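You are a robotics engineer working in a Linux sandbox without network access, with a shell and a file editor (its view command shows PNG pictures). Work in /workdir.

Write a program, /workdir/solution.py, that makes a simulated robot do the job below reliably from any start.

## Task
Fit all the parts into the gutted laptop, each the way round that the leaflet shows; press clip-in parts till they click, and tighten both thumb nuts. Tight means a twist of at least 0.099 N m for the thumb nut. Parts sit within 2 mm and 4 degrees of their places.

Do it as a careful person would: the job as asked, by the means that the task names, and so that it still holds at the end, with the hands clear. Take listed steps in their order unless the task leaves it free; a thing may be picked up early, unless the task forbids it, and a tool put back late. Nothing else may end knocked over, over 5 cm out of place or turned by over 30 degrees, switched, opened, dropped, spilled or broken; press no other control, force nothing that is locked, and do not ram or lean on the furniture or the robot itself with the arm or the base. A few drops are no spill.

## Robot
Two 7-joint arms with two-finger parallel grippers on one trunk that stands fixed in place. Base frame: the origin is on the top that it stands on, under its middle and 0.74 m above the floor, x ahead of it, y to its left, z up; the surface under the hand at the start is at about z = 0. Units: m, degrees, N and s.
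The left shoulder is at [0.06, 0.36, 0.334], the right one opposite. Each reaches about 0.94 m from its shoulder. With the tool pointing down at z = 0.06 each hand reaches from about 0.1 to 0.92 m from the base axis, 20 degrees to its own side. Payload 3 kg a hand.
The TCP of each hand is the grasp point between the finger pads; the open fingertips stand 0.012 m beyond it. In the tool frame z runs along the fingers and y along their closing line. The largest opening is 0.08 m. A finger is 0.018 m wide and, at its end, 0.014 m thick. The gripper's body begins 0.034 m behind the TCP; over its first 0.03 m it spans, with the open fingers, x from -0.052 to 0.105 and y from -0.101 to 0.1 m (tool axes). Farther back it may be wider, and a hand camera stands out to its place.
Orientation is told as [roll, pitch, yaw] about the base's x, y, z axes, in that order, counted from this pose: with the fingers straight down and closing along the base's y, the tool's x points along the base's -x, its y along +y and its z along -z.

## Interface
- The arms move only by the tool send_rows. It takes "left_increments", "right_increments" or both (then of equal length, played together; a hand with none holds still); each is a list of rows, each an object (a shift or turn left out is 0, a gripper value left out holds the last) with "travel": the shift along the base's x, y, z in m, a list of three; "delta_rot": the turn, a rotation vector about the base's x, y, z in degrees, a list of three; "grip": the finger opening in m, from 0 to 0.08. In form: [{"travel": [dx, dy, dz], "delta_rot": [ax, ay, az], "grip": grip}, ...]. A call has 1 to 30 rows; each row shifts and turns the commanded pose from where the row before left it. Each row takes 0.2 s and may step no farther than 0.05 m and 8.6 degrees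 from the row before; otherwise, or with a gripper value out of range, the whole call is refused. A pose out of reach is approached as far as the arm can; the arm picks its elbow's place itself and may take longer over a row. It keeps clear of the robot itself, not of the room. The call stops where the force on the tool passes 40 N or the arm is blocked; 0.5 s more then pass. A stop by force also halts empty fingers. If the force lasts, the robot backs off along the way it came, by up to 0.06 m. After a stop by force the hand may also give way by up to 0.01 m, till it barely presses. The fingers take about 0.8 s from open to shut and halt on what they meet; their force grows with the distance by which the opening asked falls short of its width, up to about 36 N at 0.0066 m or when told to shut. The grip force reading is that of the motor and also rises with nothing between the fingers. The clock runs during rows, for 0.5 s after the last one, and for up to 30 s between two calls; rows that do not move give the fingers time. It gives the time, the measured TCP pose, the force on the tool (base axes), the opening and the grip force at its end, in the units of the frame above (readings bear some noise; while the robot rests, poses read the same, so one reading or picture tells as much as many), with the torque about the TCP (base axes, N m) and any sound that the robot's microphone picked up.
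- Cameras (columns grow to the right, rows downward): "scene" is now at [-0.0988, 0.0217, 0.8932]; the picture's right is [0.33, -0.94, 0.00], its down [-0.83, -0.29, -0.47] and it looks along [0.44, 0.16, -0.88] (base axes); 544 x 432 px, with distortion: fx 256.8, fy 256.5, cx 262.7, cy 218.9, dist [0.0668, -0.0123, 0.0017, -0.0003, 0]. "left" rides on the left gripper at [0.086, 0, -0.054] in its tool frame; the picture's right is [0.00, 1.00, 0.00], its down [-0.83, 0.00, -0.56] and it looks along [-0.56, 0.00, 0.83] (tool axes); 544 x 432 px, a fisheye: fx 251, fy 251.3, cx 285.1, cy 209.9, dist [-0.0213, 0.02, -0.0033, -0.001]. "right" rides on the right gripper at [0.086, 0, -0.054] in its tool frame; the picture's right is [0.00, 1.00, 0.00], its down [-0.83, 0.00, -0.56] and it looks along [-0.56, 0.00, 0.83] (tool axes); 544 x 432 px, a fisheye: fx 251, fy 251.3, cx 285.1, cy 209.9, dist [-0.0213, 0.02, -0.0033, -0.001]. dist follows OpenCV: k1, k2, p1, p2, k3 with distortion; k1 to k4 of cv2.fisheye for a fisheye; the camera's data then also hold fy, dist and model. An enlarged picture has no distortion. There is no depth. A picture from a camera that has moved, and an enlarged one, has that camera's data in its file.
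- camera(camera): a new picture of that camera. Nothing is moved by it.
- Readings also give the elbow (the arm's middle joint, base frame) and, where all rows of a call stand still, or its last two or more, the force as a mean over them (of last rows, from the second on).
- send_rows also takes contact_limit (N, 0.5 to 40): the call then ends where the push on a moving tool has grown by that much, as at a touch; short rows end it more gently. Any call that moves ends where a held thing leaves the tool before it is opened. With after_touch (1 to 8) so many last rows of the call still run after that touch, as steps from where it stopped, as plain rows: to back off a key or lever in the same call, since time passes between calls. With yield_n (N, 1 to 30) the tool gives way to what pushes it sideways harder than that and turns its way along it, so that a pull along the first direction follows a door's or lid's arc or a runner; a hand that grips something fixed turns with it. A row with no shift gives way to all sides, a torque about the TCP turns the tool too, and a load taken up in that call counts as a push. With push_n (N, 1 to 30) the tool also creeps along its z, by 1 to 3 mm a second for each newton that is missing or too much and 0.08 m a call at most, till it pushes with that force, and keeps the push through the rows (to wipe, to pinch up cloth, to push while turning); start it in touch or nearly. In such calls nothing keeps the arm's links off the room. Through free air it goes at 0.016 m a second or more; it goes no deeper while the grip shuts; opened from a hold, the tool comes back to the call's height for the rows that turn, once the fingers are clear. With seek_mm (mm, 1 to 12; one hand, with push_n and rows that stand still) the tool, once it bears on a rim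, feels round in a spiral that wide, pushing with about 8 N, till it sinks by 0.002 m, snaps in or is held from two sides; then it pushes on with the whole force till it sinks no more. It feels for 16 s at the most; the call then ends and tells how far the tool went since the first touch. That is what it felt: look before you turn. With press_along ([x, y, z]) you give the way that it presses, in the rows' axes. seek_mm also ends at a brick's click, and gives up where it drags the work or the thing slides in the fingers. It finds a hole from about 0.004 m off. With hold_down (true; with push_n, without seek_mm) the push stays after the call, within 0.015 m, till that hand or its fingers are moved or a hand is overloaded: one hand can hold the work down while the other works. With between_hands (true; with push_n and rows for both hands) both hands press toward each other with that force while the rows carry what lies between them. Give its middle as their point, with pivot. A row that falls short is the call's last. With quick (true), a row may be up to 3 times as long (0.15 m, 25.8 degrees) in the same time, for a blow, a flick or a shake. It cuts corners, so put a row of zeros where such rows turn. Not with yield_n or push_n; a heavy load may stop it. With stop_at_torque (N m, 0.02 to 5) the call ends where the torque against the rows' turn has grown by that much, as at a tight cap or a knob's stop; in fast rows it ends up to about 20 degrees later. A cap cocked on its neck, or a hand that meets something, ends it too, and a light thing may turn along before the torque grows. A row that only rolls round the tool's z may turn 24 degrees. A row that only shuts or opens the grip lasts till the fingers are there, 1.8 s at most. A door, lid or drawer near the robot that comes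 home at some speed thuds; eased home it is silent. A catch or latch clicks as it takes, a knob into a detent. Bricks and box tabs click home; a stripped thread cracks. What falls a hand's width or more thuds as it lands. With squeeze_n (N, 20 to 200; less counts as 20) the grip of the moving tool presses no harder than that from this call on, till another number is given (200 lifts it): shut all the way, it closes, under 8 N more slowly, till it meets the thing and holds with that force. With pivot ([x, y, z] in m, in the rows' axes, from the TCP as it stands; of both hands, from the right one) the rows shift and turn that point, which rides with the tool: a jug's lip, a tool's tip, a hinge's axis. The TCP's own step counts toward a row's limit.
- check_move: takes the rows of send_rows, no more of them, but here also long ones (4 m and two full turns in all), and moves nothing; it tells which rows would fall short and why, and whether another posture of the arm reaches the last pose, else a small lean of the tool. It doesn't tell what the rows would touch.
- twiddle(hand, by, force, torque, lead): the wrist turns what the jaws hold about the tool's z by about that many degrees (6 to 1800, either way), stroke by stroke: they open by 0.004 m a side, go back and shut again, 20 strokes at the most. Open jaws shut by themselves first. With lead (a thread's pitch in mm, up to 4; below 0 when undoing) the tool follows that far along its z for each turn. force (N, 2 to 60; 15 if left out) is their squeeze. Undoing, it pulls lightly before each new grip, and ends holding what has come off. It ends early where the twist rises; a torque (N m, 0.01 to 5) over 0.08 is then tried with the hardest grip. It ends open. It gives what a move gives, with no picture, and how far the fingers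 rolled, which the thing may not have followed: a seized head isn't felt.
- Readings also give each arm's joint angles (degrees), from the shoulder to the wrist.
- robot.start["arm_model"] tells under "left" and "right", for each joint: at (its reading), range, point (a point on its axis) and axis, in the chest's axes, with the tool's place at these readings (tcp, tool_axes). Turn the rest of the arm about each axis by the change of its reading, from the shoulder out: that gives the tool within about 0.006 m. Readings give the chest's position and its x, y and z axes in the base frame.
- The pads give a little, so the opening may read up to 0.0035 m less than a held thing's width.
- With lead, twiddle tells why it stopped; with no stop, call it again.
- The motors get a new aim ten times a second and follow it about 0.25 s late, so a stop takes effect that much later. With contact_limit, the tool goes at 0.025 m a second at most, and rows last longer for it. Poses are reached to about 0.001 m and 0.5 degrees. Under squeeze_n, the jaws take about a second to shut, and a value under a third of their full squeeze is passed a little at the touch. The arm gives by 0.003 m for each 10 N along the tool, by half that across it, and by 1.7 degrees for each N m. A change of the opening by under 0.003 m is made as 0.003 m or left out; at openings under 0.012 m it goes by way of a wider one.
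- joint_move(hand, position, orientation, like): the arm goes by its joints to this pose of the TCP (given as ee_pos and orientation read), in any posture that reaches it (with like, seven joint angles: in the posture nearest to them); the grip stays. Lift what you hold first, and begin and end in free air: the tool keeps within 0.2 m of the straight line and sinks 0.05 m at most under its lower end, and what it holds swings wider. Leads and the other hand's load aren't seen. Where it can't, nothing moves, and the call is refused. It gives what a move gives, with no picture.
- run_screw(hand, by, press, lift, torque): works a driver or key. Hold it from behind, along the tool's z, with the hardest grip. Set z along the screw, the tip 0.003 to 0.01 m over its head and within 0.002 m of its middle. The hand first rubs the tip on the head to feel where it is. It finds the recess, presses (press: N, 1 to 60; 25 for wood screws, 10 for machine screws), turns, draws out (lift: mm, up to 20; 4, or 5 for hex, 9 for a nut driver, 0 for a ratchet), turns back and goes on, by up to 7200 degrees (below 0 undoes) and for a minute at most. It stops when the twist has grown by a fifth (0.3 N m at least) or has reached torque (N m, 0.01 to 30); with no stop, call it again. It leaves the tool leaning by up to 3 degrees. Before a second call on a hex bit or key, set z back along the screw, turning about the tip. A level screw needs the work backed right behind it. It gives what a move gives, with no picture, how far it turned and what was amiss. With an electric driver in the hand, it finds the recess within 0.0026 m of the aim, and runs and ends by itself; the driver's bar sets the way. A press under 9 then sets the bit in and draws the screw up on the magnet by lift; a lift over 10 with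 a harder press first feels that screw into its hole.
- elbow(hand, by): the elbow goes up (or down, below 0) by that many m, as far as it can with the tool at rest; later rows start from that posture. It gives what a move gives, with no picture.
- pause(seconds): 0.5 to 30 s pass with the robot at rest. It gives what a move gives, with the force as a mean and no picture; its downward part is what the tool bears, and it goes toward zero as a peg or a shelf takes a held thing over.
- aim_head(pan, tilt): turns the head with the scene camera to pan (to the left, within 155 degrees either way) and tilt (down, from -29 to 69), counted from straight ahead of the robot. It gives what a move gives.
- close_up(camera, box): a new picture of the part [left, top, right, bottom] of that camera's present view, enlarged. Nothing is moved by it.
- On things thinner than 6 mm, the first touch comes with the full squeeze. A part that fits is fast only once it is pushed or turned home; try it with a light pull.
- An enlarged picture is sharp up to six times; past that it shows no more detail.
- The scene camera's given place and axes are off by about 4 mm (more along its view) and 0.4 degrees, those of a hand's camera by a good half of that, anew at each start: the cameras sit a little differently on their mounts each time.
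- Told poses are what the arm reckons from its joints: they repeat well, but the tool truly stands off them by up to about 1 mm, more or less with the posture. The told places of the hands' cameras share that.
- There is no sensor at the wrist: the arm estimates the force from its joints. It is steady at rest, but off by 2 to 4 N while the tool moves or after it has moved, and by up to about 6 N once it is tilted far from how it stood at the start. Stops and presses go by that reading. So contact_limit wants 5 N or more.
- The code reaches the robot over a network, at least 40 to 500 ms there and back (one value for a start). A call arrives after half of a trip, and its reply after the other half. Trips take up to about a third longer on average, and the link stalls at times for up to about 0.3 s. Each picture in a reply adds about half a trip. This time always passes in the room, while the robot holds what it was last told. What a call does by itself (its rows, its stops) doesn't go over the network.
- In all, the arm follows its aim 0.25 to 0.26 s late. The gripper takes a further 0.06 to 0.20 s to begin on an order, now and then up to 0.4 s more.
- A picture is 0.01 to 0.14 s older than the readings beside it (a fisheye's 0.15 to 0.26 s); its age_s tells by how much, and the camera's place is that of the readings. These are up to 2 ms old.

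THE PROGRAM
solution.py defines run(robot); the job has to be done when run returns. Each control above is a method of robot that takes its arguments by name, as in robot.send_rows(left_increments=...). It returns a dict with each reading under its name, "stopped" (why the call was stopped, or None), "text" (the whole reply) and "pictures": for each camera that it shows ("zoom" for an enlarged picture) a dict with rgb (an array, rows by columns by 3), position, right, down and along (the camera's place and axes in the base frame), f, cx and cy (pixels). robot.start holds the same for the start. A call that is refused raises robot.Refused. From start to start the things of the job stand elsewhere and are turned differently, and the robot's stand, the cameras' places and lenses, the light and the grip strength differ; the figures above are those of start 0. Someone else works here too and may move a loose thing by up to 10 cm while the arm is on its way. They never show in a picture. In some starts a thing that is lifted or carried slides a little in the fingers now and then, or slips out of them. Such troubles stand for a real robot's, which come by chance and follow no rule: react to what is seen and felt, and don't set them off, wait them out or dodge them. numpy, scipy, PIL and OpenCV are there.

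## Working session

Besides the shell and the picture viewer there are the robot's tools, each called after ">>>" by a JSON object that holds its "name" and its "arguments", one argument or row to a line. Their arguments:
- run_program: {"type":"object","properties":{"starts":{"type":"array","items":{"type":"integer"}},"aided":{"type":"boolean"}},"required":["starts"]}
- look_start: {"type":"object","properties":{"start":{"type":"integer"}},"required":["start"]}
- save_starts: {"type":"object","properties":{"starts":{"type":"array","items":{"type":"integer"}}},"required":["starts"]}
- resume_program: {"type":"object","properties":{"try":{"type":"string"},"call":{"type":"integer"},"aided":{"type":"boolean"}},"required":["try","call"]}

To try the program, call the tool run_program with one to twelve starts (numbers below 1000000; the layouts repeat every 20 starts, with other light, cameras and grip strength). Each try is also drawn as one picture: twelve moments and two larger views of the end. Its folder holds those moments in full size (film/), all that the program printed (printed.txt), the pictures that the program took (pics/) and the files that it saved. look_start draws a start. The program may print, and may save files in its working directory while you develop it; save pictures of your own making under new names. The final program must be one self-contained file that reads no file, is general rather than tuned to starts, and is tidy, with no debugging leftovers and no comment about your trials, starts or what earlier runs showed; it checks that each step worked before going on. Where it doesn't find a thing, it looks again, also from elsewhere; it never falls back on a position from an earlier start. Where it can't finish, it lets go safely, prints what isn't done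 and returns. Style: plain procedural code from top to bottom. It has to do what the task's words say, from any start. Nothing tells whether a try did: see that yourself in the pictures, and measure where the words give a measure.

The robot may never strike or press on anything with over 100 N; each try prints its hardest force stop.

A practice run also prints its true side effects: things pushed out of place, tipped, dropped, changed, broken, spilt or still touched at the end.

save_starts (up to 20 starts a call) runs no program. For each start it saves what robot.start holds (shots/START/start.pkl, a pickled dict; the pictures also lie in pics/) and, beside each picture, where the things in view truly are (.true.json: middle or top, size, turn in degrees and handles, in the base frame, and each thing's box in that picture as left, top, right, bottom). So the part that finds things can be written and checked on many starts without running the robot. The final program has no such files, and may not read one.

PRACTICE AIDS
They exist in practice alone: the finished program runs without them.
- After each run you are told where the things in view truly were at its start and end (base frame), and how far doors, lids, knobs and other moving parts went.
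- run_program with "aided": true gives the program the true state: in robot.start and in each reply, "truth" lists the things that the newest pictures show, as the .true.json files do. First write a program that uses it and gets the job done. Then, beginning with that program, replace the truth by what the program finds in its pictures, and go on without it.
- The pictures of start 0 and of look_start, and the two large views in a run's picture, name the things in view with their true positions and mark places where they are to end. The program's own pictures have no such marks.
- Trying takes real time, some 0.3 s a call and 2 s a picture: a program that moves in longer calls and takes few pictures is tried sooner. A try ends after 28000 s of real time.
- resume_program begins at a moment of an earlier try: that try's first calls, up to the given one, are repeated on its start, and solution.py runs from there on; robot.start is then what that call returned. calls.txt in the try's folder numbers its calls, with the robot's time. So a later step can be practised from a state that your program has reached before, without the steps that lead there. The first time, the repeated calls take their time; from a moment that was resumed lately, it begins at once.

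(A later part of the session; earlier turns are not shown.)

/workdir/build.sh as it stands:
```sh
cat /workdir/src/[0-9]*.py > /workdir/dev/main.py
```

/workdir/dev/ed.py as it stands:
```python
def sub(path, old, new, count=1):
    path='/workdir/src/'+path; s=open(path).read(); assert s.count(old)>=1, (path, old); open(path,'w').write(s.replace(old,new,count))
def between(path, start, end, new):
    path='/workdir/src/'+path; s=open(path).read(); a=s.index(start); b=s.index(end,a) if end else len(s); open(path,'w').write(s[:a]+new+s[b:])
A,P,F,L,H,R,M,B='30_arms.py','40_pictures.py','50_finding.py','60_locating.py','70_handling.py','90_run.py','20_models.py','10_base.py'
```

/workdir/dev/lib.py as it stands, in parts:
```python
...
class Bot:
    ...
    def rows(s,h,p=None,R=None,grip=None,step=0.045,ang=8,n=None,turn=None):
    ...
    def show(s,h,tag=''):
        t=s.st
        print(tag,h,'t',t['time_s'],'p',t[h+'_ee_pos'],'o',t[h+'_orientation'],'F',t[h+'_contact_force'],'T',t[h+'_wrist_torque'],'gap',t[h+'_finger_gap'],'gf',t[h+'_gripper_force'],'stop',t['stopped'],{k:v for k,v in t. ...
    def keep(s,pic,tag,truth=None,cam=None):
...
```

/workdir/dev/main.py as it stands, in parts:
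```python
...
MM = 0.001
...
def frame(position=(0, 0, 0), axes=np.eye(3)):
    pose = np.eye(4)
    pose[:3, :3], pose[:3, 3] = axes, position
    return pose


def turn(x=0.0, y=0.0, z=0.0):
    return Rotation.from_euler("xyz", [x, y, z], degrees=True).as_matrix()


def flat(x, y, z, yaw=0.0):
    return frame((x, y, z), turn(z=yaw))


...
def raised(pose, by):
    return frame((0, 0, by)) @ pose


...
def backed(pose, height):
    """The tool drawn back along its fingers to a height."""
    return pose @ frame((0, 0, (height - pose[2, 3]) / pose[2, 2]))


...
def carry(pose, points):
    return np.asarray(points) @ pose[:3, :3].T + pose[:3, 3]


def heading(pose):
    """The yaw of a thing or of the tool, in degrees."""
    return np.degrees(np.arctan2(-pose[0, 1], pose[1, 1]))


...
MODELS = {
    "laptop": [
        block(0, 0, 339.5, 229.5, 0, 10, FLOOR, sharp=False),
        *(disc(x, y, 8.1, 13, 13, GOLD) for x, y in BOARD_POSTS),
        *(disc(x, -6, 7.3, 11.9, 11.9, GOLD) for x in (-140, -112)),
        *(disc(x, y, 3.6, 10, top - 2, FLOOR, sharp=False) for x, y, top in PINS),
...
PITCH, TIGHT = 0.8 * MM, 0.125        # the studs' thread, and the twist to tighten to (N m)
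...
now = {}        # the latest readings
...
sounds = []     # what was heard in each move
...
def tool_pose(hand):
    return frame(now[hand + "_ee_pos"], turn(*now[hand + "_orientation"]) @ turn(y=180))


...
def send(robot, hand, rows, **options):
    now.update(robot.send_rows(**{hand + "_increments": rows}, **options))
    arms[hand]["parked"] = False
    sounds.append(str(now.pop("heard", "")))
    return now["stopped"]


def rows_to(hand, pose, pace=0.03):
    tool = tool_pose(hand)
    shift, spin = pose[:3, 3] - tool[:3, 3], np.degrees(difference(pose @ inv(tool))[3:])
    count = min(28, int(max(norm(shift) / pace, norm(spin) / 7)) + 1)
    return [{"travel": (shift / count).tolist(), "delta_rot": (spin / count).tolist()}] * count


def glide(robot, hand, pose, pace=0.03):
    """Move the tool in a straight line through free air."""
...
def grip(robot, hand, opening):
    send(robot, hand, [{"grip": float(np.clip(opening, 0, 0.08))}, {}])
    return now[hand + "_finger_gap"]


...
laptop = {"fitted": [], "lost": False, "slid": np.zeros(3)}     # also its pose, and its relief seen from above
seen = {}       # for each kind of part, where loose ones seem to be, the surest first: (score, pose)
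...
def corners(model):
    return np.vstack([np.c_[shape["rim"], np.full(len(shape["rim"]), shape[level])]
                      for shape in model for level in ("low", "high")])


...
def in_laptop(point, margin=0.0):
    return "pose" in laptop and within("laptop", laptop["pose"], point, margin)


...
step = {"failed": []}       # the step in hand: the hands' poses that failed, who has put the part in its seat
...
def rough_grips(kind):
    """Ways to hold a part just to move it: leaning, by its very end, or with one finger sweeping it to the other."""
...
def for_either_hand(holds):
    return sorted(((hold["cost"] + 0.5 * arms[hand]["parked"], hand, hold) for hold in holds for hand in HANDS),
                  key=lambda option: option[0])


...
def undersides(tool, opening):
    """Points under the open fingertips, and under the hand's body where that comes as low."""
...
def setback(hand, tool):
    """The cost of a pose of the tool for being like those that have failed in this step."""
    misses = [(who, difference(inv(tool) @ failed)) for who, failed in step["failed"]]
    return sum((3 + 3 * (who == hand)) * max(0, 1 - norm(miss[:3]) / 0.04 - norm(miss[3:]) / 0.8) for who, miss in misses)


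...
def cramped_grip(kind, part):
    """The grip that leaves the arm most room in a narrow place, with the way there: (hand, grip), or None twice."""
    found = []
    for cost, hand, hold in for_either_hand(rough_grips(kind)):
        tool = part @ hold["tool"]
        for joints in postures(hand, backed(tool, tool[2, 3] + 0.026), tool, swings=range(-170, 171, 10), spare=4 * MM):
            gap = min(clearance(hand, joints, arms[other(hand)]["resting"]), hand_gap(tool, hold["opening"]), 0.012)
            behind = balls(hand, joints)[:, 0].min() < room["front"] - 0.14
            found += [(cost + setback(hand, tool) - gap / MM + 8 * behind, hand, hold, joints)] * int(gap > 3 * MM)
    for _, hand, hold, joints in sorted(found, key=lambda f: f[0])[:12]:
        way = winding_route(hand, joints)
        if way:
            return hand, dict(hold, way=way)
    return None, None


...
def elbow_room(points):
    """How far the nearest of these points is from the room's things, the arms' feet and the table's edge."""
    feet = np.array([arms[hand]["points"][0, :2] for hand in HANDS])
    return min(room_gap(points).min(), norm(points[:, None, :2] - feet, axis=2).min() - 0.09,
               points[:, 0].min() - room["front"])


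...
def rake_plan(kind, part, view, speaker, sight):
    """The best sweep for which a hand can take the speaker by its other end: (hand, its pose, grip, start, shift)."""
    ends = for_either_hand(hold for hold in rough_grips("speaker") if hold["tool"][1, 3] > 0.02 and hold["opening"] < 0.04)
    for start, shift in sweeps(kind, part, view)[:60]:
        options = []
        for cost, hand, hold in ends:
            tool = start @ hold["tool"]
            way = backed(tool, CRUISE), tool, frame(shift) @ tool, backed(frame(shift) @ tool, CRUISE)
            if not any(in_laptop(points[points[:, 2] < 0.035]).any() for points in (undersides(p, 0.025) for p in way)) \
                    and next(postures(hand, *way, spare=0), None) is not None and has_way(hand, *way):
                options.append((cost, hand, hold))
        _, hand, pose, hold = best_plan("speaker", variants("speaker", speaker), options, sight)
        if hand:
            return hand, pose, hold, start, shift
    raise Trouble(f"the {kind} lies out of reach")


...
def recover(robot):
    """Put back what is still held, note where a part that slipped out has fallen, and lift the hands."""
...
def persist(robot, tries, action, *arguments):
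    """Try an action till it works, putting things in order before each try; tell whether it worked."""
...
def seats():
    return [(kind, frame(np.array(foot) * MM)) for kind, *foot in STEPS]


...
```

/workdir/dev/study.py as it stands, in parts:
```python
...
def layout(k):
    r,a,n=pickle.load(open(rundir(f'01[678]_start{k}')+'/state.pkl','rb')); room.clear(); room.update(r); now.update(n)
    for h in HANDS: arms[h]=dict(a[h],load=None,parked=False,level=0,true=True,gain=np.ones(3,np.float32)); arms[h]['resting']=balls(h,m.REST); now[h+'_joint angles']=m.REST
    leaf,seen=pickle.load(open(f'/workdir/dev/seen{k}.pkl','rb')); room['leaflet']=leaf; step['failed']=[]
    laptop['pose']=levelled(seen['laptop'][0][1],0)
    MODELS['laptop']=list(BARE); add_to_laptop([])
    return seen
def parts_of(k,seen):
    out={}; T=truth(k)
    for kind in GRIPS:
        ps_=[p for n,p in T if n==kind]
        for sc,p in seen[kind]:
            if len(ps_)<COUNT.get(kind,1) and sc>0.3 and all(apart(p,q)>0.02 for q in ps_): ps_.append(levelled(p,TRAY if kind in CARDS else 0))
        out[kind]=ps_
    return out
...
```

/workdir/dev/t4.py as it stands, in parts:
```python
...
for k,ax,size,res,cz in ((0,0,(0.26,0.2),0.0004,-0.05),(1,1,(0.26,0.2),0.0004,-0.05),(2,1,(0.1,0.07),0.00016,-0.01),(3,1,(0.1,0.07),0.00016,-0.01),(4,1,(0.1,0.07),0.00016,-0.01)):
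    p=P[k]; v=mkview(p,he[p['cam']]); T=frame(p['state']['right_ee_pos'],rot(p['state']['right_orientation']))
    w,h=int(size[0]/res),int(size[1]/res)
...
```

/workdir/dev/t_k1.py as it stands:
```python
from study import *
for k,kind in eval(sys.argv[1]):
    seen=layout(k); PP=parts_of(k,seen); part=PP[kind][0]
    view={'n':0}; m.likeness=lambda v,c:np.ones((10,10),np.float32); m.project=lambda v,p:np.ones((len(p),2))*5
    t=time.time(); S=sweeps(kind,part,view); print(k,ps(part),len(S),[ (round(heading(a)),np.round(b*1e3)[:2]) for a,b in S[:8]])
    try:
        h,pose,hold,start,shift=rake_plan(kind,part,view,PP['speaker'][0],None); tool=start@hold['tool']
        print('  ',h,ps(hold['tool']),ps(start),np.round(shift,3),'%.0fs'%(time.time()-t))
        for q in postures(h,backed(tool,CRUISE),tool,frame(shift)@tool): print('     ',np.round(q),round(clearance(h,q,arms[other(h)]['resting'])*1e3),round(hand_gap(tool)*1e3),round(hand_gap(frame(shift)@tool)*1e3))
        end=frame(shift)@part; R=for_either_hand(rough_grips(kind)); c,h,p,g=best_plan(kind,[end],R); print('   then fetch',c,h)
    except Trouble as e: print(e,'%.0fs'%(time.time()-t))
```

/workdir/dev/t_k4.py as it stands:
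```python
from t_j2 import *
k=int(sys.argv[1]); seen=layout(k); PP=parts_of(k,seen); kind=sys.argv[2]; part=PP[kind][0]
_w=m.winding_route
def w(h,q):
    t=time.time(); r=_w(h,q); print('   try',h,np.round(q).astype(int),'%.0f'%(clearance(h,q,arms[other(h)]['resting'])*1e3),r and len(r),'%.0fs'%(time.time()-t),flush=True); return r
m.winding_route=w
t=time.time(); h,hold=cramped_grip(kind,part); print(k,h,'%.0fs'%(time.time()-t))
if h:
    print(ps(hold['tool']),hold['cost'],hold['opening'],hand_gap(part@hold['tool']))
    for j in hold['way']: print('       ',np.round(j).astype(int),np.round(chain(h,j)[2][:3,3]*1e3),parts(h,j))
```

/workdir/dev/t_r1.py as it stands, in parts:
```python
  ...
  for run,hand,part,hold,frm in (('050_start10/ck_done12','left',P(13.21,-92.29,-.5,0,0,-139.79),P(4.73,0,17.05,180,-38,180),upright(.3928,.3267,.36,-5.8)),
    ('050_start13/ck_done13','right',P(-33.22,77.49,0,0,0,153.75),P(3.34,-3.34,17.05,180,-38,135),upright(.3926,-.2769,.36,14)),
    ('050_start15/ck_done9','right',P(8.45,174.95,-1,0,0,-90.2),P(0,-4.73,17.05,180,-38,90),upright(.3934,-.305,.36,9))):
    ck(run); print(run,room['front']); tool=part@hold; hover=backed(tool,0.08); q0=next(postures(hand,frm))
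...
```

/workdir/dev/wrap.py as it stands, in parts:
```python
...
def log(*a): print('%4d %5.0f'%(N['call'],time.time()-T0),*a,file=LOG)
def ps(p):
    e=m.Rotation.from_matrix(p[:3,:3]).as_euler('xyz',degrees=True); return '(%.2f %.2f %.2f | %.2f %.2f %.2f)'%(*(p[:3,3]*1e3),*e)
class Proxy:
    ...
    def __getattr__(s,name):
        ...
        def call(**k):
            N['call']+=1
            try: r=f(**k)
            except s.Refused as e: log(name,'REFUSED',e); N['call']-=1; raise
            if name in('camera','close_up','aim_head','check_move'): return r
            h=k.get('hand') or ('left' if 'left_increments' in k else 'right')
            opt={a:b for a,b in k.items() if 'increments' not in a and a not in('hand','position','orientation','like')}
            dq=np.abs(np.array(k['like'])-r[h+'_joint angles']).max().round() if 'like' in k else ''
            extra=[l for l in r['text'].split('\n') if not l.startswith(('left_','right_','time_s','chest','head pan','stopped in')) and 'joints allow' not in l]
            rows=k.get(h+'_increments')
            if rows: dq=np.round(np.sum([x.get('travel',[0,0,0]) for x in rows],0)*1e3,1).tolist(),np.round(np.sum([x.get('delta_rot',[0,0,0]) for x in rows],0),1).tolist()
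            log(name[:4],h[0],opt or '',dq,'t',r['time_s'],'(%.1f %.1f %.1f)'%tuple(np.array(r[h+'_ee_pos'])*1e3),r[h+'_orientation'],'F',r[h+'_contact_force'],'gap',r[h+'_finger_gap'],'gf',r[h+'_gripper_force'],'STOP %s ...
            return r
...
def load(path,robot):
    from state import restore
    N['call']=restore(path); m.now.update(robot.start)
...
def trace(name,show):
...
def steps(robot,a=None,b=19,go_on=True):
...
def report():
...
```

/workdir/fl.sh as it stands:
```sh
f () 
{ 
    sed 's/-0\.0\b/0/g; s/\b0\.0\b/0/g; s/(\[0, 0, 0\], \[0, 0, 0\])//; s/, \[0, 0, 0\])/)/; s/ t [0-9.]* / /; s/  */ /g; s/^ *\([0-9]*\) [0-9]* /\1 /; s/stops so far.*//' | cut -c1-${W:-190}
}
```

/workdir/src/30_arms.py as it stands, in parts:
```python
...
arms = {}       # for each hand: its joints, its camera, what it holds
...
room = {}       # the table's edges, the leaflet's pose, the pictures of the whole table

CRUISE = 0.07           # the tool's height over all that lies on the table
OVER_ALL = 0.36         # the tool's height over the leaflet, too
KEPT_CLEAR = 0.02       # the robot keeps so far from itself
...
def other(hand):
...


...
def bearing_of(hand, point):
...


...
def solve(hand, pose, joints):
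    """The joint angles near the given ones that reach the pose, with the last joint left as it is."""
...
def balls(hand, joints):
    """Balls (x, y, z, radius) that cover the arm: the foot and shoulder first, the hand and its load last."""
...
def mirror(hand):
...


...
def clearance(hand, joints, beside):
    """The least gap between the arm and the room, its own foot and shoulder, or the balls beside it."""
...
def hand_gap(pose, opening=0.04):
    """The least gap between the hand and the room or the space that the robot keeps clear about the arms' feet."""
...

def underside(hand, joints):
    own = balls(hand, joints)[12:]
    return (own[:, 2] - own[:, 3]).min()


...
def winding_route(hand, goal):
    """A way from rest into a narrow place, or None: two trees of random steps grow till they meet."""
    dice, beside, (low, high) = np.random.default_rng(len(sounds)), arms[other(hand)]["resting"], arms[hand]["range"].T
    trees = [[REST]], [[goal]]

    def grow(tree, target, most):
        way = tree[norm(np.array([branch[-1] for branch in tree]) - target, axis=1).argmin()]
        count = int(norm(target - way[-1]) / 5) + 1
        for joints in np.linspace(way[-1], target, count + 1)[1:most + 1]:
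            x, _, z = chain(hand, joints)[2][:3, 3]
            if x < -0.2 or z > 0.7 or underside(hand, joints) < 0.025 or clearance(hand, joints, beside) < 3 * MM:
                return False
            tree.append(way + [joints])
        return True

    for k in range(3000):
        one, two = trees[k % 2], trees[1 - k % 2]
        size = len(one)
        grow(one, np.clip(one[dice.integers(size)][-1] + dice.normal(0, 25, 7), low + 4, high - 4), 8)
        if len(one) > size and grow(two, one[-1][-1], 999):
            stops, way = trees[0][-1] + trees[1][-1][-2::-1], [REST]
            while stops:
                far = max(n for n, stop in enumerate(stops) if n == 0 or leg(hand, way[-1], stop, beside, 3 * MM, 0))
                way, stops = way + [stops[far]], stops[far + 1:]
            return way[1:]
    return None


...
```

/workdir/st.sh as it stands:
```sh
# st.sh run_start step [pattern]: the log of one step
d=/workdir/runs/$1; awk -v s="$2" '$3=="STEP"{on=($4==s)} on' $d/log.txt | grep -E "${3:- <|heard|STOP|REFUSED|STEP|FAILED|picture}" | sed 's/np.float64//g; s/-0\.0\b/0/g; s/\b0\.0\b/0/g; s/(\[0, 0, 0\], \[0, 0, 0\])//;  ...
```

```bash
cd /workdir; cat > /tmp/e.py <<'EOF'
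exec(open('/workdir/dev/ed.py').read())
sub(A,'''def underside(hand, joints):''','''def odd_postures(hand, pose, then):
    """Any postures that reach the pose and go on to the next, from random beginnings: (their clearance, joints)."""
    beside, bearing = arms[other(hand)]["resting"], mirror(hand) * bearing_of(hand, pose[:3, 3])
    for first, second, wrist, roll in dice.uniform((-160, -30, -160, -200), (160, 30, 160, 110), (80, 4)):
        joints = solve(hand, pose, [first, second, (bearing - first + 180) % 360 - 180, 160, wrist, 10, roll])
        later = None if joints is None else solve(hand, then, joints)
        if later is not None:
            yield min(clearance(hand, joints, beside), clearance(hand, later, beside)), joints


def underside(hand, joints):''')
sub(A,'''    dice, beside, (low, high) = np.random.default_rng(len(sounds)), arms[other(hand)]["resting"], arms[hand]["range"].T
''','''    beside, (low, high) = arms[other(hand)]["resting"], arms[hand]["range"].T
''')
sub(A,'''
CRUISE = 0.07 ''','''dice = np.random.default_rng(1)

CRUISE = 0.07 ''')
between(H,'''    for cost, hand, hold in for_either_hand(rough_grips(kind)):
        tool = part @ hold["tool"]
        for joints in postures''','''    for _, hand, hold, joints in sorted(found''','''    for cost, hand, hold in for_either_hand(rough_grips(kind)):
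        tool = part @ hold["tool"]
        gap = min(hand_gap(tool, hold["opening"]), 0.012)
        for least, joints in odd_postures(hand, backed(tool, tool[2, 3] + 0.026), tool) if gap > 3 * MM else []:
            if least > 4 * MM and balls(hand, joints)[:, 0].min() > room["front"] - 0.14:
                found.append((cost + setback(hand, tool) - min(gap, least) / MM, hand, hold, joints))
''')
EOF
python /tmp/e.py; sh build.sh; cd dev; (python t_k4.py 13 'charging jack' > /tmp/a13.txt & (python t_k4.py 15 'charging jack'; python t_k4.py 2 'thumb nut') > /tmp/a15.txt; wait); cat /tmp/a13.txt /tmp/a15.txt
```

```text
   try left [   8  -24  118  161 -146   13 -155] 14 None 7s
   try left [  13  -31  123  161  157   14 -100] 10 4 4s
13 left 38s
(-9.40 -6.52 16.76 | 180.00 24.00 -60.00) 7.4 0.05720092736387073 0.009720563927437833
        [  87  -45   31  170  130  -24 -103] [103.  70. 320.]  sh 17
        [ 89 -43  76 154 138 -28 -72] [-173.  105.  330.]  
        [ 62 -27  89 163 124  -7 -81] [-92.  63. 174.] pole 12(18) 
        [  13  -31  123  161  157   14 -100] [-23.  90.  43.] pole 18(12) sh 10
   try left [  26  -53  109  153 -117  -18 -147] 23 3 4s
15 left 79s
(0.00 3.37 17.05 | 180.00 33.00 90.00) 3.3 0.029900000000000003 0.013559424027497671
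        [  76  -95   14  147 -140  -29 -176] [-89. 192. 632.]  
        [  47  -47   93  157 -117  -11 -164] [-139.   95.  107.]  
        [  26  -53  109  153 -117  -18 -147] [-76. 105.  43.]  
2 None 1s
```

```bash
cd /workdir; grep "CHECKPOINT ready" runs/050_start15/log.txt; cat >> dev/wrap.py <<'EOF'
trace('cramped_grip',lambda a,r:r[0] and (r[0],ps(r[1]['tool']),[np.round(j).astype(int).tolist() for j in r[1]['way']]))
trace('rake_plan',lambda a,r:(r[0],ps(r[2]['tool']),ps(r[3]),np.round(r[4],3)))
trace('rake_out',lambda a,r:'')
def resume(robot,run,tag):
    robot=Proxy(robot); load('/workdir/runs/%s/ck_%s.pkl'%(run,tag),robot); return robot
EOF
cat > solution.py <<'EOF'
import sys; sys.path.insert(0,'/workdir/dev')
from wrap import *
def run(robot):
    t=round(robot.start['time_s']); x=robot.start['left_ee_pos']; y=robot.start['right_ee_pos']
    import glob
    for run in ('050_start13','050_start15','055_start2'):
        n=pickle.load(open('/workdir/runs/%s/ck_ready.pkl'%run,'rb'))[2]
        if np.allclose(n['left_ee_pos'],x,atol=1e-3) and np.allclose(n['right_ee_pos'],y,atol=1e-3): break
    robot=resume(robot,run,'ready')
    if run=='055_start2':
        kind,seat=m.seats()[10]; m.seen[kind].insert(0,(1,m.flat(0.132,0.273,0))); m.step.update(seat=seat,failed=[],hand=None)
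        m.persist(robot,2,m.take,kind,seat); m.recover(robot)
    else: steps(robot,14,15)
    report()
EOF
```

```text
 113   296 CHECKPOINT ready call 113
```

>>> {"name": "resume_program", "arguments": {
  "try": "050_start13",
  "call": 115
}}

```text
start 13: the program ran to its end; ended at 416 s after 125 calls; force stops 0; side effects: none; picture: runs/056_start13/film.png
truly, at the start (base frame, m): gutted laptop middle [0.285, 0.26, 0.009], turned -90.0 degrees; main board middle [0.124, 0.599, 0.016], turned 142.0 degrees; heat sink middle [0.354, 0.567, 0.009], turned -100.0 degrees; cooling fan middle [0.348, 0.776, 0.005], turned 142.0 degrees; port board middle [0.4, -0.081, 0.005], turned -16.0 degrees; laptop speaker middle [0.45, 0.033, 0.005], turned -60.0 degrees; laptop speaker middle [0.556, -0.127, 0.005], turned -150.0 degrees; processor middle [0.245, -0.059, 0.015], turned -86.0 degrees; ram module middle [0.234, 0.014, 0.016], turned -86.0 degrees; ram module middle [0.296, 0.019, 0.016], turned -86.0 degrees; solid state stick middle [0.305, -0.079, 0.016], turned -86.0 degrees; wifi card middle [0.25, -0.119, 0.016], turned -86.0 degrees; coin cell middle [0.306, -0.151, 0.016], turned -86.0 degrees; thumb nut middle [0.058, -0.123, 0.005], turned -68.0 degrees; charging jack middle [-0.034, 0.077, 0.006], turned 153.0 degrees; hinge cover middle [0.43, 0.247, 0.005], turned 71.0 degrees
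truly, at the end (base frame, m): gutted laptop middle [0.285, 0.26, 0.009], turned -90.0 degrees; main board middle [0.124, 0.599, 0.016], turned 142.0 degrees; heat sink middle [0.354, 0.567, 0.009], turned -100.0 degrees; cooling fan middle [0.348, 0.776, 0.005], turned 142.0 degrees; port board middle [0.4, -0.081, 0.005], turned -16.0 degrees; laptop speaker middle [0.45, 0.033, 0.005], turned -60.0 degrees; laptop speaker middle [0.556, -0.127, 0.005], turned -150.0 degrees; processor middle [0.245, -0.059, 0.015], turned -86.0 degrees; ram module middle [0.234, 0.014, 0.016], turned -86.0 degrees; ram module middle [0.296, 0.019, 0.016], turned -86.0 degrees; solid state stick middle [0.305, -0.079, 0.016], turned -86.0 degrees; wifi card middle [0.25, -0.119, 0.016], turned -86.0 degrees; coin cell middle [0.306, -0.151, 0.016], turned -86.0 degrees; charging jack middle [0.357, 0.102, 0.016], turned -90.0 degrees; hinge cover middle [0.43, 0.247, 0.005], turned 71.0 degrees; hinge cover middle [0.136, -0.062, 0.005], turned -23.0 degrees
```

>>> {"name": "resume_program", "arguments": {
  "try": "055_start2",
  "call": 117
}}

```text
start 2: the program ran to its end; ended at 447 s after 141 calls; force stops 0; side effects: none; picture: runs/057_start2/film.png
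truly, at the start (base frame, m): gutted laptop middle [0.315, 0.211, 0.009], turned -88.0 degrees; main board middle [0.353, 0.708, 0.017], turned 1.0 degrees; heat sink middle [0.417, 0.508, 0.009], turned -125.0 degrees; port board middle [0.65, -0.04, 0.005], turned 178.0 degrees; laptop speaker middle [0.658, -0.126, 0.005], turned 117.0 degrees; laptop speaker middle [0.503, 0.012, 0.005], turned 105.0 degrees; processor middle [0.247, -0.118, 0.015], turned -91.0 degrees; ram module middle [0.243, -0.044, 0.016], turned -91.0 degrees; ram module middle [0.305, -0.046, 0.016], turned -91.0 degrees; solid state stick middle [0.305, -0.144, 0.016], turned -91.0 degrees; wifi card middle [0.246, -0.178, 0.016], turned -91.0 degrees; coin cell middle [0.299, -0.216, 0.016], turned -91.0 degrees; thumb nut middle [0.132, 0.273, 0.005], turned -169.0 degrees; thumb nut middle [0.513, 0.163, 0.005], turned -116.0 degrees; charging jack middle [0.18, -0.006, 0.006], turned 133.0 degrees; hinge cover middle [0.407, -0.112, 0.005], turned 74.0 degrees
truly, at the end (base frame, m): gutted laptop middle [0.316, 0.211, 0.009], turned -89.0 degrees; main board middle [0.353, 0.708, 0.017], turned 1.0 degrees; heat sink middle [0.417, 0.508, 0.009], turned -125.0 degrees; port board middle [0.65, -0.04, 0.005], turned 178.0 degrees; laptop speaker middle [0.658, -0.126, 0.005], turned 117.0 degrees; laptop speaker middle [0.503, 0.011, 0.005], turned 105.0 degrees; processor middle [0.247, -0.118, 0.015], turned -91.0 degrees; ram module middle [0.243, -0.044, 0.016], turned -91.0 degrees; ram module middle [0.305, -0.046, 0.016], turned -91.0 degrees; solid state stick middle [0.305, -0.144, 0.016], turned -91.0 degrees; wifi card middle [0.246, -0.178, 0.016], turned -91.0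 degrees; coin cell middle [0.299, -0.216, 0.016], turned -91.0 degrees; thumb nut middle [0.058, 0.186, 0.005], turned -175.0 degrees; thumb nut middle [0.513, 0.163, 0.005], turned -116.0 degrees; charging jack middle [0.18, -0.006, 0.006], turned 133.0 degrees; hinge cover middle [0.407, -0.112, 0.005], turned 74.0 degrees
0 speaker does not get down beside thumb nut.
```

```bash
cd /workdir; . ./fl.sh; grep -E "<|join|REFUS|SAY" runs/056_start13/log.txt | W=200 f | head -34; echo; grep -E "<|SAY|STOP" runs/057_start2/log.txt | W=200 f | head -30; grep -B14 "rake_out TROUBLE" runs/057_start2/log.txt | W=170 f
```

```text
116 join l 1.0 (382.3 171.7 142.6) [1.1, 0, -36.4] F [-1.7, -0.8, -0.9] gap 0.0799 gf 0 
117 join l 2.0 (427.9 183.7 214.6) [1.6, 0.2, -37.5] F [0, -0.2, -0.3] gap 0.0799 gf 0.1 
118 join l 0 (468.3 236.5 358.1) [1.7, 0.8, -39.5] F [-0.9, -0.4, -0.1] gap 0.0799 gf 0 
119 join l 1.0 (296.0 360.7 645.7) [0.3, -0.3, -44.7] F [-1.2, 0.5, -0.6] gap 0.0799 gf 0 
120 join r 4.0 (40.4 51.0 199.6) [0, 0.2, 163.1] F [4.0, 0.8, -0.2] gap 0.0799 gf 0 
121 <locate 5.4s ('charging jack', '(-32.91 77.33 -0.39 | 0.02 0.00 153.68)')
121 <best_plan 0.0s None
121 <best_plan 2.5s None
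121 <cramped_grip 37.9s ('left', '(2.38 -2.38 17.05 | 180.00 33.00 -45.00)', [[-62, 70, 130, 166, -160, 19, -123], [-30, 75, 141, 155, -159, -9, -132], [-16, 24, 130, 160, -158, -6, -121], [9, -25, 11
122 join r 1.0 (389.6 -70.9 360.3) [0, 0, 41.1] F [1.6, 1.0, -0.9] gap 0.0799 gf 0 
123 <clear_place 6.7s (388.00 -16.00 -0.30 | 0.00 0.00 0.00)
124 join r 1.0 (296.0 -360.3 646.1) [0, -0.2, 44.9] F [2.3, -0.5, -0.7] gap 0.0799 gf 0 
125 join l 1.0 (107.7 -17.0 430.6) [-86.7, 32.3, 1.6] F [2.6, -0.4, 2.5] gap 0.0799 gf 0.1 
126 join l 0 (-103.5 89.9 526.4) [-89.8, 16.7, -52.6] F [1.8, -0.1, -1.1] gap 0.0799 gf 0.1 
127 join l 7.0 (-160.0 114.1 199.0) [-33.5, 15.1, -35.6] F [-0.1, 0.5, 0] gap 0.0799 gf 0 
128 join l 2.0 (-39.6 97.0 42.8) [-0.1, -33.1, -71.3] F [0.5, -0.9, 0.7] gap 0.0799 gf 0 
145 <pick 10.0s (-0.21 0.17 0.15 | 0.05 0.11 0.08)
146 join l 5.0 (-159.7 114.4 199.5) [-33.5, 15.1, -35.5] F [0.3, -0.4, -2.5] gap 0.0211 gf 35.0 
147 joint_move REFUSED it found no way there; nothing moved
147 join l 2.0 (-171.1 82.0 361.7) [-60.9, 20.8, -45.8] F [0, 1.0, -0.3] gap 0.0211 gf 35.0 
148 joint_move REFUSED it found no way there; nothing moved
148 join l 3.0 (-146.4 79.8 447.1) [-75.6, 19.8, -50.4] F [0.4, 0.2, -0.4] gap 0.0211 gf 34.8 
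149 join l 5.0 (-103.7 90.2 526.4) [-89.6, 16.6, -52.7] F [2.2, 0, -0.3] gap 0.0211 gf 34.6 
150 join l 1.0 (108.1 -16.6 431.2) [-86.6, 32.2, 1.6] F [1.9, -0.5, 1.5] gap 0.0211 gf 34.4 
151 joint_move REFUSED it found no way there; nothing moved
151 join l 1.0 (532.6 200.8 205.6) [-43.3, 36.4, 171.6] F [0.5, -1.2, 3.3] gap 0.0211 gf 34.8 
152 join l 1.0 (296.5 360.4 646.0) [-0.1, 0, -45.0] F [0, -1.0, 0.4] gap 0.0211 gf 35.1 
153 join l 0 (440.9 274.8 502.3) [-7.7, 2.9, -90.1] F [-1.3, -0.2, -0.6] gap 0.0211 gf 34.7 
154 join l 1.0 (501.0 160.6 357.6) [-15.7, -5.2, -134.3] F [-1.5, 0.6, 0.7] gap 0.0211 gf 34.8 
155 join l 2.0 (487.7 44.9 214.1) [-14.8, -20.2, -177.6] F [-0.2, 0.3, 0.3] gap 0.0211 gf 34.9 
156 join l 2.0 (414.1 -43.3 69.6) [-0.1, -33.3, 134.9] F [-1.1, -0.4, 0.6] gap 0.0211 gf 34.6 
167 <lay_down 19.2s 
169 join l 1.0 (415.1 -47.9 199.9) [-0.2, -0.1, -49.0] F [-1.1, -0.3, -0.2] gap 0.0311 gf 0 
170 <locate 3.0s ('charging jack', '(385.91 -15.58 -0.32 | -0.03 -0.01 -0.96)')

122 <locate 3.4s ('thumb nut', '(131.58 272.52 -0.49 | -0.01 0.03 -90.71)')
122 <best_plan 0.0s None
122 <best_plan 0.9s None
122 <cramped_grip 0.6s None
124 <locate 3.2s ('speaker', '(503.56 11.79 -0.59 | 0.00 -0.00 -74.84)')
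124 <best_plan 0.0s None
124 <best_plan 0.0s (4.9, 'right', -75, '(0.00 21.69 16.10 | 180.00 15.00 90.00)', False, 36)
124 <rake_plan 0.3s ('right', '(0.00 21.69 16.10 | 180.00 15.00 90.00)', '(158.95 284.91 1.01 | 0.00 0.00 -130.00)', array([-0.077, -0.092, 0. ]))
143 <pick 10.6s (0.12 -0.76 -0.32 | -0.29 -0.04 0.04)
152 <rake_out TROUBLE the speaker does not get down beside the thumb nut
152 SAY Trouble: the speaker does not get down beside the thumb nut.
166 <lay_down 9.3s 
169 <locate 2.7s ('thumb nut', '(131.52 272.62 -0.50 | -0.01 0.03 -92.44)')
169 <best_plan 0.0s None
169 <best_plan 1.2s None
169 <cramped_grip 0.6s None
171 <locate 2.9s ('speaker', '(503.99 10.77 -0.59 | 0.00 0.00 -74.57)')
171 <best_plan 0.0s None
171 <best_plan 0.0s (4.9, 'right', -75, '(0.00 21.69 16.10 | 180.00 15.00 90.00)', False, 36)
171 <rake_plan 0.3s ('right', '(0.00 21.69 16.10 | 180.00 15.00 90.00)', '(158.90 285.02 1.00 | 0.00 0.00 -130.00)', array([-0.077, -0.092, 0. ]))
190 <pick 9.7s (0.03 0.08 -0.30 | 0.10 -0.22 -0.02)
215 <lay_down 7.9s 
215 <rake_out 30.9s 
220 <locate 3.8s ('thumb nut', '(56.97 187.48 -0.49 | 0.00 0.03 -90.48)')
220 <best_plan 0.1s (5.3, 'left', -30, '(-0.00 -0.00 16.90 | 180.00 0.00 -90.00)', True, 28)
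220 <best_plan 0.0s None
245 <pick 13.6s (-0.01 -0.86 -0.14 | -0.03 0.02 0.02)
257 <lay_down 6.8s 
141 send r (524.0 16.9 15.4) [-0.3, -15.0, -164.8] F [0.6, 1.1, 1.5] gap 0.023 gf 41.3 
142 send r ([3.1, 0.8, 12.0]) (527.2 18.5 27.6) [-0.3, -15.0, -164.8] F [0.9, 0, 0] gap 0.023 gf 41.3 
143 send r ([11.0, 2.8, 42.4]) (538.4 20.6 69.5) [-0.3, -15.0, -164.8] F [0, 0.2, -0.4] gap 0.023 gf 41.4 
143 <pick 10.6s (0.12 -0.76 -0.32 | -0.29 -0.04 0.04)
143 CHECKPOINT picked0 call 143
144 join r 1.0 (186.1 261.6 70.3) [-0.1, -15.0, 140.3] F [0.5, 0.2, 1.8] gap 0.023 gf 41.7 
145 send r ([-7.2, 6.6, -37.2], [-0.1, 0.1, -0.3]) (179.2 268.2 32.9) [0.2, -15.2, 139.6] F [1.0, 0.7, 2.3] gap 0.023 gf 41.5 
146 send r ([-2.9, 2.2, -2.5], [0, 0, 0.3]) (177.4 270.1 31.5) [0, -15.1, 140.0] F [3.1, -0.7, 4.3] gap 0.023 gf 41.8 
147 send r ([-1.5, 0.7, -2.5]) (174.6 271.0 27.5) [0.2, -15.2, 140.0] F [0.7, -0.4, 2.2] gap 0.023 gf 41.8 
148 send r ([0.8, 0, -2.5]) (175.7 271.3 25.9) [0.1, -15.2, 140.1] F [-0.6, -0.8, 3.8] gap 0.023 gf 41.5 
149 send r ([0, -0.3, -2.5]) (175.3 270.6 23.3) [0.1, -15.1, 140.1] F [-1.1, 1.3, 3.5] gap 0.023 gf 41.6 
150 send r ([0.2, 0.3, -2.5]) (175.4 271.1 22.0) [0, -15.1, 140.2] F [-2.9, -0.6, 5.3] gap 0.023 gf 41.7 
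151 send r ([0.1, 0, -2.5]) (175.3 271.4 20.6) [-0.1, -15.1, 140.2] F [-3.7, -1.0, 5.8] gap 0.023 gf 41.7 
152 send r ([0, 0, 2.2]) (175.2 271.4 20.7) [0.1, -15.2, 140.2] F [-3.7, -0.3, 2.6] gap 0.023 gf 41.7 
152 <rake_out TROUBLE the speaker does not get down beside the thumb nut
```

>>> {"name": "resume_program", "arguments": {
  "try": "050_start15",
  "call": 113
}}

```text
start 15: the program ran to its end; ended at 468 s after 152 calls; force stops 0; side effects: none; picture: runs/058_start15/film.png
truly, at the start (base frame, m): gutted laptop middle [0.282, 0.206, 0.009], turned -91.0 degrees; main board middle [0.275, 0.706, 0.015], turned 146.0 degrees; heat sink middle [0.331, 0.481, 0.009], turned -95.0 degrees; cooling fan middle [0.378, 0.694, 0.005], turned 7.0 degrees; port board middle [0.303, -0.131, 0.005], turned -106.0 degrees; laptop speaker middle [0.463, -0.188, 0.005], turned -49.0 degrees; laptop speaker middle [0.337, -0.037, 0.005], turned 159.0 degrees; processor middle [0.147, -0.118, 0.015], turned -92.0 degrees; ram module middle [0.144, -0.044, 0.016], turned -92.0 degrees; ram module middle [0.206, -0.045, 0.016], turned -92.0 degrees; solid state stick middle [0.205, -0.143, 0.016], turned -92.0 degrees; wifi card middle [0.146, -0.178, 0.016], turned -92.0 degrees; coin cell middle [0.199, -0.215, 0.016], turned -92.0 degrees; thumb nut middle [0.512, -0.096, 0.005], turned -5.0 degrees; charging jack middle [-0.062, 0.09, 0.006], turned 42.0 degrees; hinge cover middle [0.403, -0.151, 0.005], turned 105.0 degrees
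truly, at the end (base frame, m): gutted laptop middle [0.283, 0.206, 0.009], turned -91.0 degrees; main board middle [0.275, 0.706, 0.015], turned 146.0 degrees; heat sink middle [0.331, 0.481, 0.009], turned -95.0 degrees; cooling fan middle [0.378, 0.694, 0.005], turned 7.0 degrees; port board middle [0.303, -0.131, 0.005], turned -106.0 degrees; laptop speaker middle [0.463, -0.188, 0.005], turned -49.0 degrees; laptop speaker middle [0.337, -0.037, 0.005], turned 159.0 degrees; processor middle [0.147, -0.118, 0.015], turned -92.0 degrees; ram module middle [0.144, -0.044, 0.016], turned -92.0 degrees; ram module middle [0.206, -0.045, 0.016], turned -92.0 degrees; solid state stick middle [0.205, -0.143, 0.016], turned -92.0 degrees; wifi card middle [0.146, -0.178, 0.016], turned -92.0 degrees; coin cell middle [0.199, -0.215, 0.016], turned -92.0 degrees; thumb nut middle [0.512, -0.096, 0.005], turned -5.0 degrees; thumb nut middle [0.009, 0.175, 0.005], turned 88.0 degrees; charging jack middle [0.351, 0.046, 0.016], turned -91.0 degrees
```

```bash
cd /workdir; cat > /tmp/e.py <<'EOF'
exec(open('/workdir/dev/ed.py').read())
sub(H,'in_laptop(points[points[:, 2] < 0.035]).any()','in_laptop(points[points[:, 2] < 0.035], 5 * MM).any()')
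EOF
python /tmp/e.py; sh build.sh; (cd dev; python t_k1.py '[(2,"thumb nut")]'); grep -E "CHECKPOINT (done9|picked10)" runs/050_start3/log.txt; W=330 sh st.sh 050_start3 10 'twid|screw|inspect'
```

```text
2 (132.00 273.00 0.00 | 0.00 0.00 -169.00) 19 [(-120, array([ -60., -104.])), (-130, array([-77., -92.])), (-120, array([-45., -78.])), (-140, array([-92., -77.])), (-130, array([-58., -69.])), (-150, array([-104.,  -60.])), (-120, array([-30., -52.])), (-140, array([-69., -58.]))]
the thumb nut lies out of reach 0s
 849   751 CHECKPOINT done9 call 849
 873   764 CHECKPOINT picked10 call 873
897 twid r {'by': 720.0, 'lead': 0.8, 'torque': 0.125} (389.0 352.7 42.4) [0.1, 0.5, 95.8] F [0.2, -2.2, -0.9] gap 0.0252 gf 0 fingers rolled: 720.0 / strokes: 6
898 twid r {'by': 720.0, 'lead': 0.8, 'torque': 0.125} (389.2 352.2 40.0) [-0.7, 1.0, 95.1] F [1.4, -1.7, 0.3] gap 0.0252 gf 0 fingers rolled: 720.0 / strokes: 6
899 twid r {'by': 720.0, 'lead': 0.8, 'torque': 0.125} (384.0 352.5 41.3) [-0.2, 0.8, 127.2] F [0.5, -1.5, -1.6] gap 0.0677 gf 0.3 STOP the twist at the wrist rose to the torque asked for fingers rolled: 674.0 / strokes: 7 / stopped: the twist at the wrist rose to the torque asked for
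900 twid r {'by': 120, 'lead': 0.8, 'torque': 0.15625} (383.2 353.1 40.2) [-0.5, -0.6, 7.3] F [1.3, -1.9, -0.8] gap 0.0248 gf 0 fingers rolled: 120.0 / strokes: 2
901 <screw_down True
905 <inspect TROUBLE the laptop is not where it was
913 fit inspect v 162 (384.61 353.50 23.24 | -0.20 0.08 -83.13) d (-0.06 0.56 -0.09 | -0.22 0.10 0.15) ±(0.21 0.24 0.44 | 1.24 1.30 1.53) share 0.99
913 fit inspect v 162 (384.10 353.65 25.04 | -1.23 0.49 -83.72) d (-0.28 0.06 -1.29 | -1.25 0.51 -0.44) ±(0.21 0.24 0.44 | 1.22 1.28 1.56) share 0.96
913 fit inspect v 162 (383.55 354.07 28.39 | -1.22 0.54 -85.00) d (-0.76 -0.43 -0.94 | -1.24 0.56 -1.72) ±(0.21 0.25 0.49 | 1.28 1.34 1.53) share 0.72
913 <inspect (-0.06 0.56 -0.09 | -0.22 0.10 0.15)
```

```bash
cd /workdir/dev; cat > t_k6.py <<'EOF'
from study import *
seen=layout(2); PP=parts_of(2,seen); kind='thumb nut'; part=PP[kind][0]; rows=[]
laptop['pose']=flat(0.315,0.211,0,-88.3)
rim=carry(part,corners(MODELS[kind]))
ends=[hold for hold in rough_grips("speaker") if hold["tool"][1, 3] > 0.02 and hold["opening"] < 0.04]
def lap(p): 
    l=carry(inv(laptop['pose']),p)[:,:2]; return (np.abs(l)-MODELS['laptop'][0]['rim'].max(0)).max(1).min()
for way,side,off in itertools.product(range(195,265,5),(0,180),(0.008,0.013,0.017)):
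    ahead=turn(z=way)[:,0]; behind=((rim-part[:3,3])@ahead).min()-0.018
    start=flat(*(part[:3,3]+behind*ahead),way+side)@frame((0,off,1.5*MM)); both=np.vstack([rim,carry(start,corners(MODELS['speaker']))])
    swept=np.vstack([both+s*0.09*ahead for s in np.linspace(0,1,8)])
    for hold in ends:
        tool=start@hold['tool']; pts=undersides(tool,0.025); g=hand_gap(tool,0.025); l=lap(pts[pts[:,2]<0.035])
        rows.append((min(elbow_room(swept)-0.002,lap(swept)-0.004,g,l-0.005),way,side,off,round(np.degrees(np.arcsin(tool[2,0]))),np.round(np.array([elbow_room(swept),lap(swept),g,l])*1e3,1)))
rows.sort(key=lambda r:-r[0])
for r in rows[:14]: print(*r[1:])
EOF
python t_k6.py; cd ..; cat > solution.py <<'EOF'
import sys; sys.path.insert(0,'/workdir/dev')
from wrap import *
from main import *
def measure(robot,hand,tag):
    grip(robot,hand,0.016); grip(robot,hand,0)
    send(robot,hand,[{}]*4); t0=now[hand+'_wrist_torque'][2]; y0=heading(tool_pose(hand)); s=''
    for k in range(14):
        send(robot,hand,[{'delta_rot':[0,0,-0.5]}]*2+[{}]*3)
        s+=' %.1f:%.3f'%(heading(tool_pose(hand))-y0,now[hand+'_wrist_torque'][2]-t0)
        if abs(now[hand+'_wrist_torque'][2]-t0)>0.3: break
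    log('MEAS',tag,t0,now[hand+'_gripper_force'],s,sounds[-15:])
    grip(robot,hand,0.025)
def screw(robot, hand, left):
    send(robot, hand, [{"delta_rot": [0, 0, -10]}] * 9)
    arms[hand]["load"], to_go = None, 360 * (left / PITCH + 2)
    while to_go > 0 and not now["stopped"]:
        now.update(robot.twiddle(hand=hand, by=float(np.clip(to_go, 120, 720)), lead=PITCH / MM, torque=TIGHT))
        to_go -= max(now["fingers rolled"], 120)
    if len(laptop['fitted'])==10: measure(robot,hand,'after first')
    else:
        now.update(robot.twiddle(hand=hand, by=120, lead=PITCH / MM, torque=1.25 * TIGHT))
        measure(robot,hand,'after second')
    glide(robot, hand, raised(tool_pose(hand), 0.018), pace=0.006)
    return True
m.screw_down=screw
def run(robot):
    robot=resume(robot,'050_start3','done9'); steps(robot,10,12); report()
EOF
```

```text
195 0 0.017 -15 [ 4.6 20.3 10.6  6.2]
205 0 0.008 -15 [ 2.2 19.3  1.2  5.5]
200 0 0.013 -15 [ 4.4 19.2  6.5  5.1]
210 0 0.008 -15 [ 4.3 18.3  0.4  4.7]
215 0 0.008 -15 [ 5.5 17.7 -0.5  4.5]
195 0 0.017 0 [ 4.6 20.3  2.8  4.1]
235 0 0.013 -15 [ 7.  14.5 -1.1  4.2]
200 0 0.017 -15 [ 8.4 18.  10.2  3.9]
195 0 0.013 0 [ 0.6 21.3 -0.7  5.1]
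195 0 0.013 -15 [ 0.6 21.3  7.   7.1]
205 0 0.013 -15 [ 7.2 17.4  6.   3.5]
220 0 0.008 -15 [ 6.  17.4 -1.6  4.7]
230 0 0.013 -15 [ 9.1 14.   1.   2.8]
240 0 0.017 -15 [ 8.  11.8 -0.3  2.5]
```

>>> {"name": "resume_program", "arguments": {
  "try": "050_start3",
  "call": 849
}}

```text
start 3: the program ran to its end; ended at 1849 s after 150 calls; force stops 0; side effects: none; picture: runs/059_start3/film.png
truly, at the start (base frame, m): gutted laptop middle [0.313, 0.307, 0.009], turned -84.0 degrees; main board middle [0.37, 0.798, 0.015], turned -62.0 degrees; heat sink middle [0.399, 0.591, 0.009], turned -76.0 degrees; cooling fan middle [0.395, 0.715, 0.005], turned -86.0 degrees; port board middle [0.19, -0.179, 0.005], turned -180.0 degrees; laptop speaker middle [0.672, 0.173, 0.005], turned 44.0 degrees; laptop speaker middle [0.474, -0.061, 0.005], turned -111.0 degrees; processor middle [0.252, -0.027, 0.015], turned -89.0 degrees; ram module middle [0.244, 0.047, 0.016], turned -89.0 degrees; ram module middle [0.306, 0.048, 0.016], turned -89.0 degrees; solid state stick middle [0.31, -0.05, 0.016], turned -89.0 degrees; wifi card middle [0.253, -0.087, 0.016], turned -89.0 degrees; coin cell middle [0.307, -0.122, 0.016], turned -89.0 degrees; thumb nut middle [0.564, 0.029, 0.005], turned 115.0 degrees; thumb nut middle [0.391, -0.169, 0.005], turned 146.0 degrees; charging jack middle [0.525, 0.044, 0.006], turned -143.0 degrees
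truly, at the end (base frame, m): gutted laptop middle [0.314, 0.308, 0.009], turned -84.0 degrees; main board middle [0.351, 0.28, 0.022], turned -84.0 degrees; heat sink middle [0.362, 0.4, 0.019], turned -84.0 degrees; cooling fan middle [0.354, 0.436, 0.015], turned -84.0 degrees; port board middle [0.292, 0.443, 0.017], turned -84.0 degrees; laptop speaker middle [0.672, 0.173, 0.005], turned 44.0 degrees; laptop speaker middle [0.474, -0.061, 0.005], turned -111.0 degrees; processor middle [0.36, 0.349, 0.019], turned -84.0 degrees; ram module middle [0.331, 0.239, 0.02], turned -84.0 degrees; ram module middle [0.381, 0.245, 0.02], turned -84.0 degrees; solid state stick middle [0.306, 0.331, 0.02], turned -84.0 degrees; wifi card middle [0.389, 0.194, 0.02], turned -84.0 degrees; coin cell middle [0.339, 0.189, 0.02], turned -84.0 degrees; thumb nut middle [0.33, 0.346, 0.028], turned 103.0 degrees; thumb nut middle [0.39, 0.352, 0.028], turned 135.0 degrees; charging jack middle [0.525, 0.044, 0.006], turned -143.0 degrees
```

```bash
cd /workdir; . ./fl.sh; grep -E "MEAS|twid" runs/059_start3/log.txt | W=420 f
```

```text
897 twid r {'by': 720.0, 'lead': 0.8, 'torque': 0.125} (388.6 353.8 42.4) [-0.8, -0.6, 96.3] F [0.4, -2.4, 0.2] gap 0.0252 gf 0.1 fingers rolled: 720.0 / strokes: 6
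898 twid r {'by': 720.0, 'lead': 0.8, 'torque': 0.125} (388.8 352.6 40.7) [-1.1, -1.0, 95.3] F [0.3, -1.9, -0.3] gap 0.0252 gf 0.1 fingers rolled: 720.0 / strokes: 6
899 twid r {'by': 720.0, 'lead': 0.8, 'torque': 0.125} (388.9 352.9 39.9) [0.1, -1.6, 36.2] F [0.9, -2.0, -0.7] gap 0.0248 gf 0.1 STOP the twist at the wrist rose to the torque asked for fingers rolled: 632.0 / strokes: 6 / stopped: the twist at the wrist rose to the torque asked for
916 MEAS after first -0.02 31.0 -0.8:0.070 -1.9:0.070 -3.0:0.040 -4.1:0.070 -5.1:0.100 -6.0:0.010 -7.0:0.060 -8.0:0.110 -9.0:0.120 -10.0:0.150 -11.0:0.120 -12.1:0.150 -13.0:0.170 -14.1:0.120 ['', '', '', '', '', '', '', '', '', '', '', '', '', '', '']
968 twid r {'by': 720.0, 'lead': 0.8, 'torque': 0.125} (329.4 345.9 42.6) [-1.0, 0, 96.1] F [1.4, -1.9, -1.6] gap 0.0252 gf 0 fingers rolled: 720.0 / strokes: 6
969 twid r {'by': 720.0, 'lead': 0.8, 'torque': 0.125} (329.0 345.7 39.9) [-0.8, -0.2, 95.5] F [1.3, -1.8, -0.4] gap 0.0252 gf 0 fingers rolled: 720.0 / strokes: 6
970 twid r {'by': 720.0, 'lead': 0.8, 'torque': 0.125} (328.9 346.5 39.6) [-0.8, -0.6, 64.5] F [0.4, -1.8, -1.0] gap 0.0248 gf 0 STOP the twist at the wrist rose to the torque asked for fingers rolled: 622.0 / strokes: 6 / stopped: the twist at the wrist rose to the torque asked for
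971 twid r {'by': 120, 'lead': 0.8, 'torque': 0.15625} (328.7 346.0 39.6) [-0.8, -0.7, 64.4] F [0.6, -2.1, -2.1] gap 0.0248 gf 0 fingers rolled: 120.0 / strokes: 3
988 MEAS after second 0.03 31.3 -0.8:0.050 -2.0:0.060 -3.1:0.080 -3.6:0.060 -4.7:0.090 -5.7:0.140 -6.8:0.190 -7.7:0.180 -8.7:0.140 -9.6:0.090 -10.6:0.090 -11.8:0.040 -12.8:0.080 -13.7:0.130 ['', '', '', '', '', '', '', '', '', '', '', '', '', '', '']
```

```bash
cd /workdir; cat > solution.py <<'EOF'
import sys; sys.path.insert(0,'/workdir/dev')
from wrap import *
from main import *
def nut(raw):
    r=raw.camera(camera='right'); T=r['truth']; T=T['things'] if isinstance(T,dict) else T
    return [(t['centre'],t['yaw']) for t in T if 'nut' in t['name'] and abs(t['centre'][0]-0.39)<0.01 and abs(t['centre'][1]-0.352)<0.01]
def run(robot):
    raw=robot; robot=resume(robot,'059_start3','picked10'); hand='right'; arms[hand]['load']=None
    def tw(**k):
        now.update(robot.twiddle(hand=hand,lead=0.8,**k)); log('MEAS',k,nut(raw),now['fingers rolled'],now['stopped'],now.get('heard'))
    def measure(step,n):
        grip(robot,hand,0.016); grip(robot,hand,0); send(robot,hand,[{}]*4); y0=heading(tool_pose(hand)); s='%.2f %s'%(now[hand+'_wrist_torque'][2],nut(raw))
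        for k in range(n):
            send(robot,hand,[{'delta_rot':[0,0,-step/2]}]*2+[{}]*3); t=[]
            for _ in range(4): now.update(raw.pause(seconds=0.5)); t.append(now[hand+'_wrist_torque'][2])
            s+=' | %.0f: %s nut %s'%(heading(tool_pose(hand))-y0,t,nut(raw)[0][1])
        log('MEAS',s); grip(robot,hand,0.025)
    log('MEAS start',nut(raw))
    tw(by=120,torque=0.156); tw(by=120,torque=0.156); tw(by=120,torque=0.156,force=36); tw(by=120,torque=0.125)
    measure(4,10)
    tw(by=240,torque=0.3,force=60)
EOF
```

```text
(no output)
```

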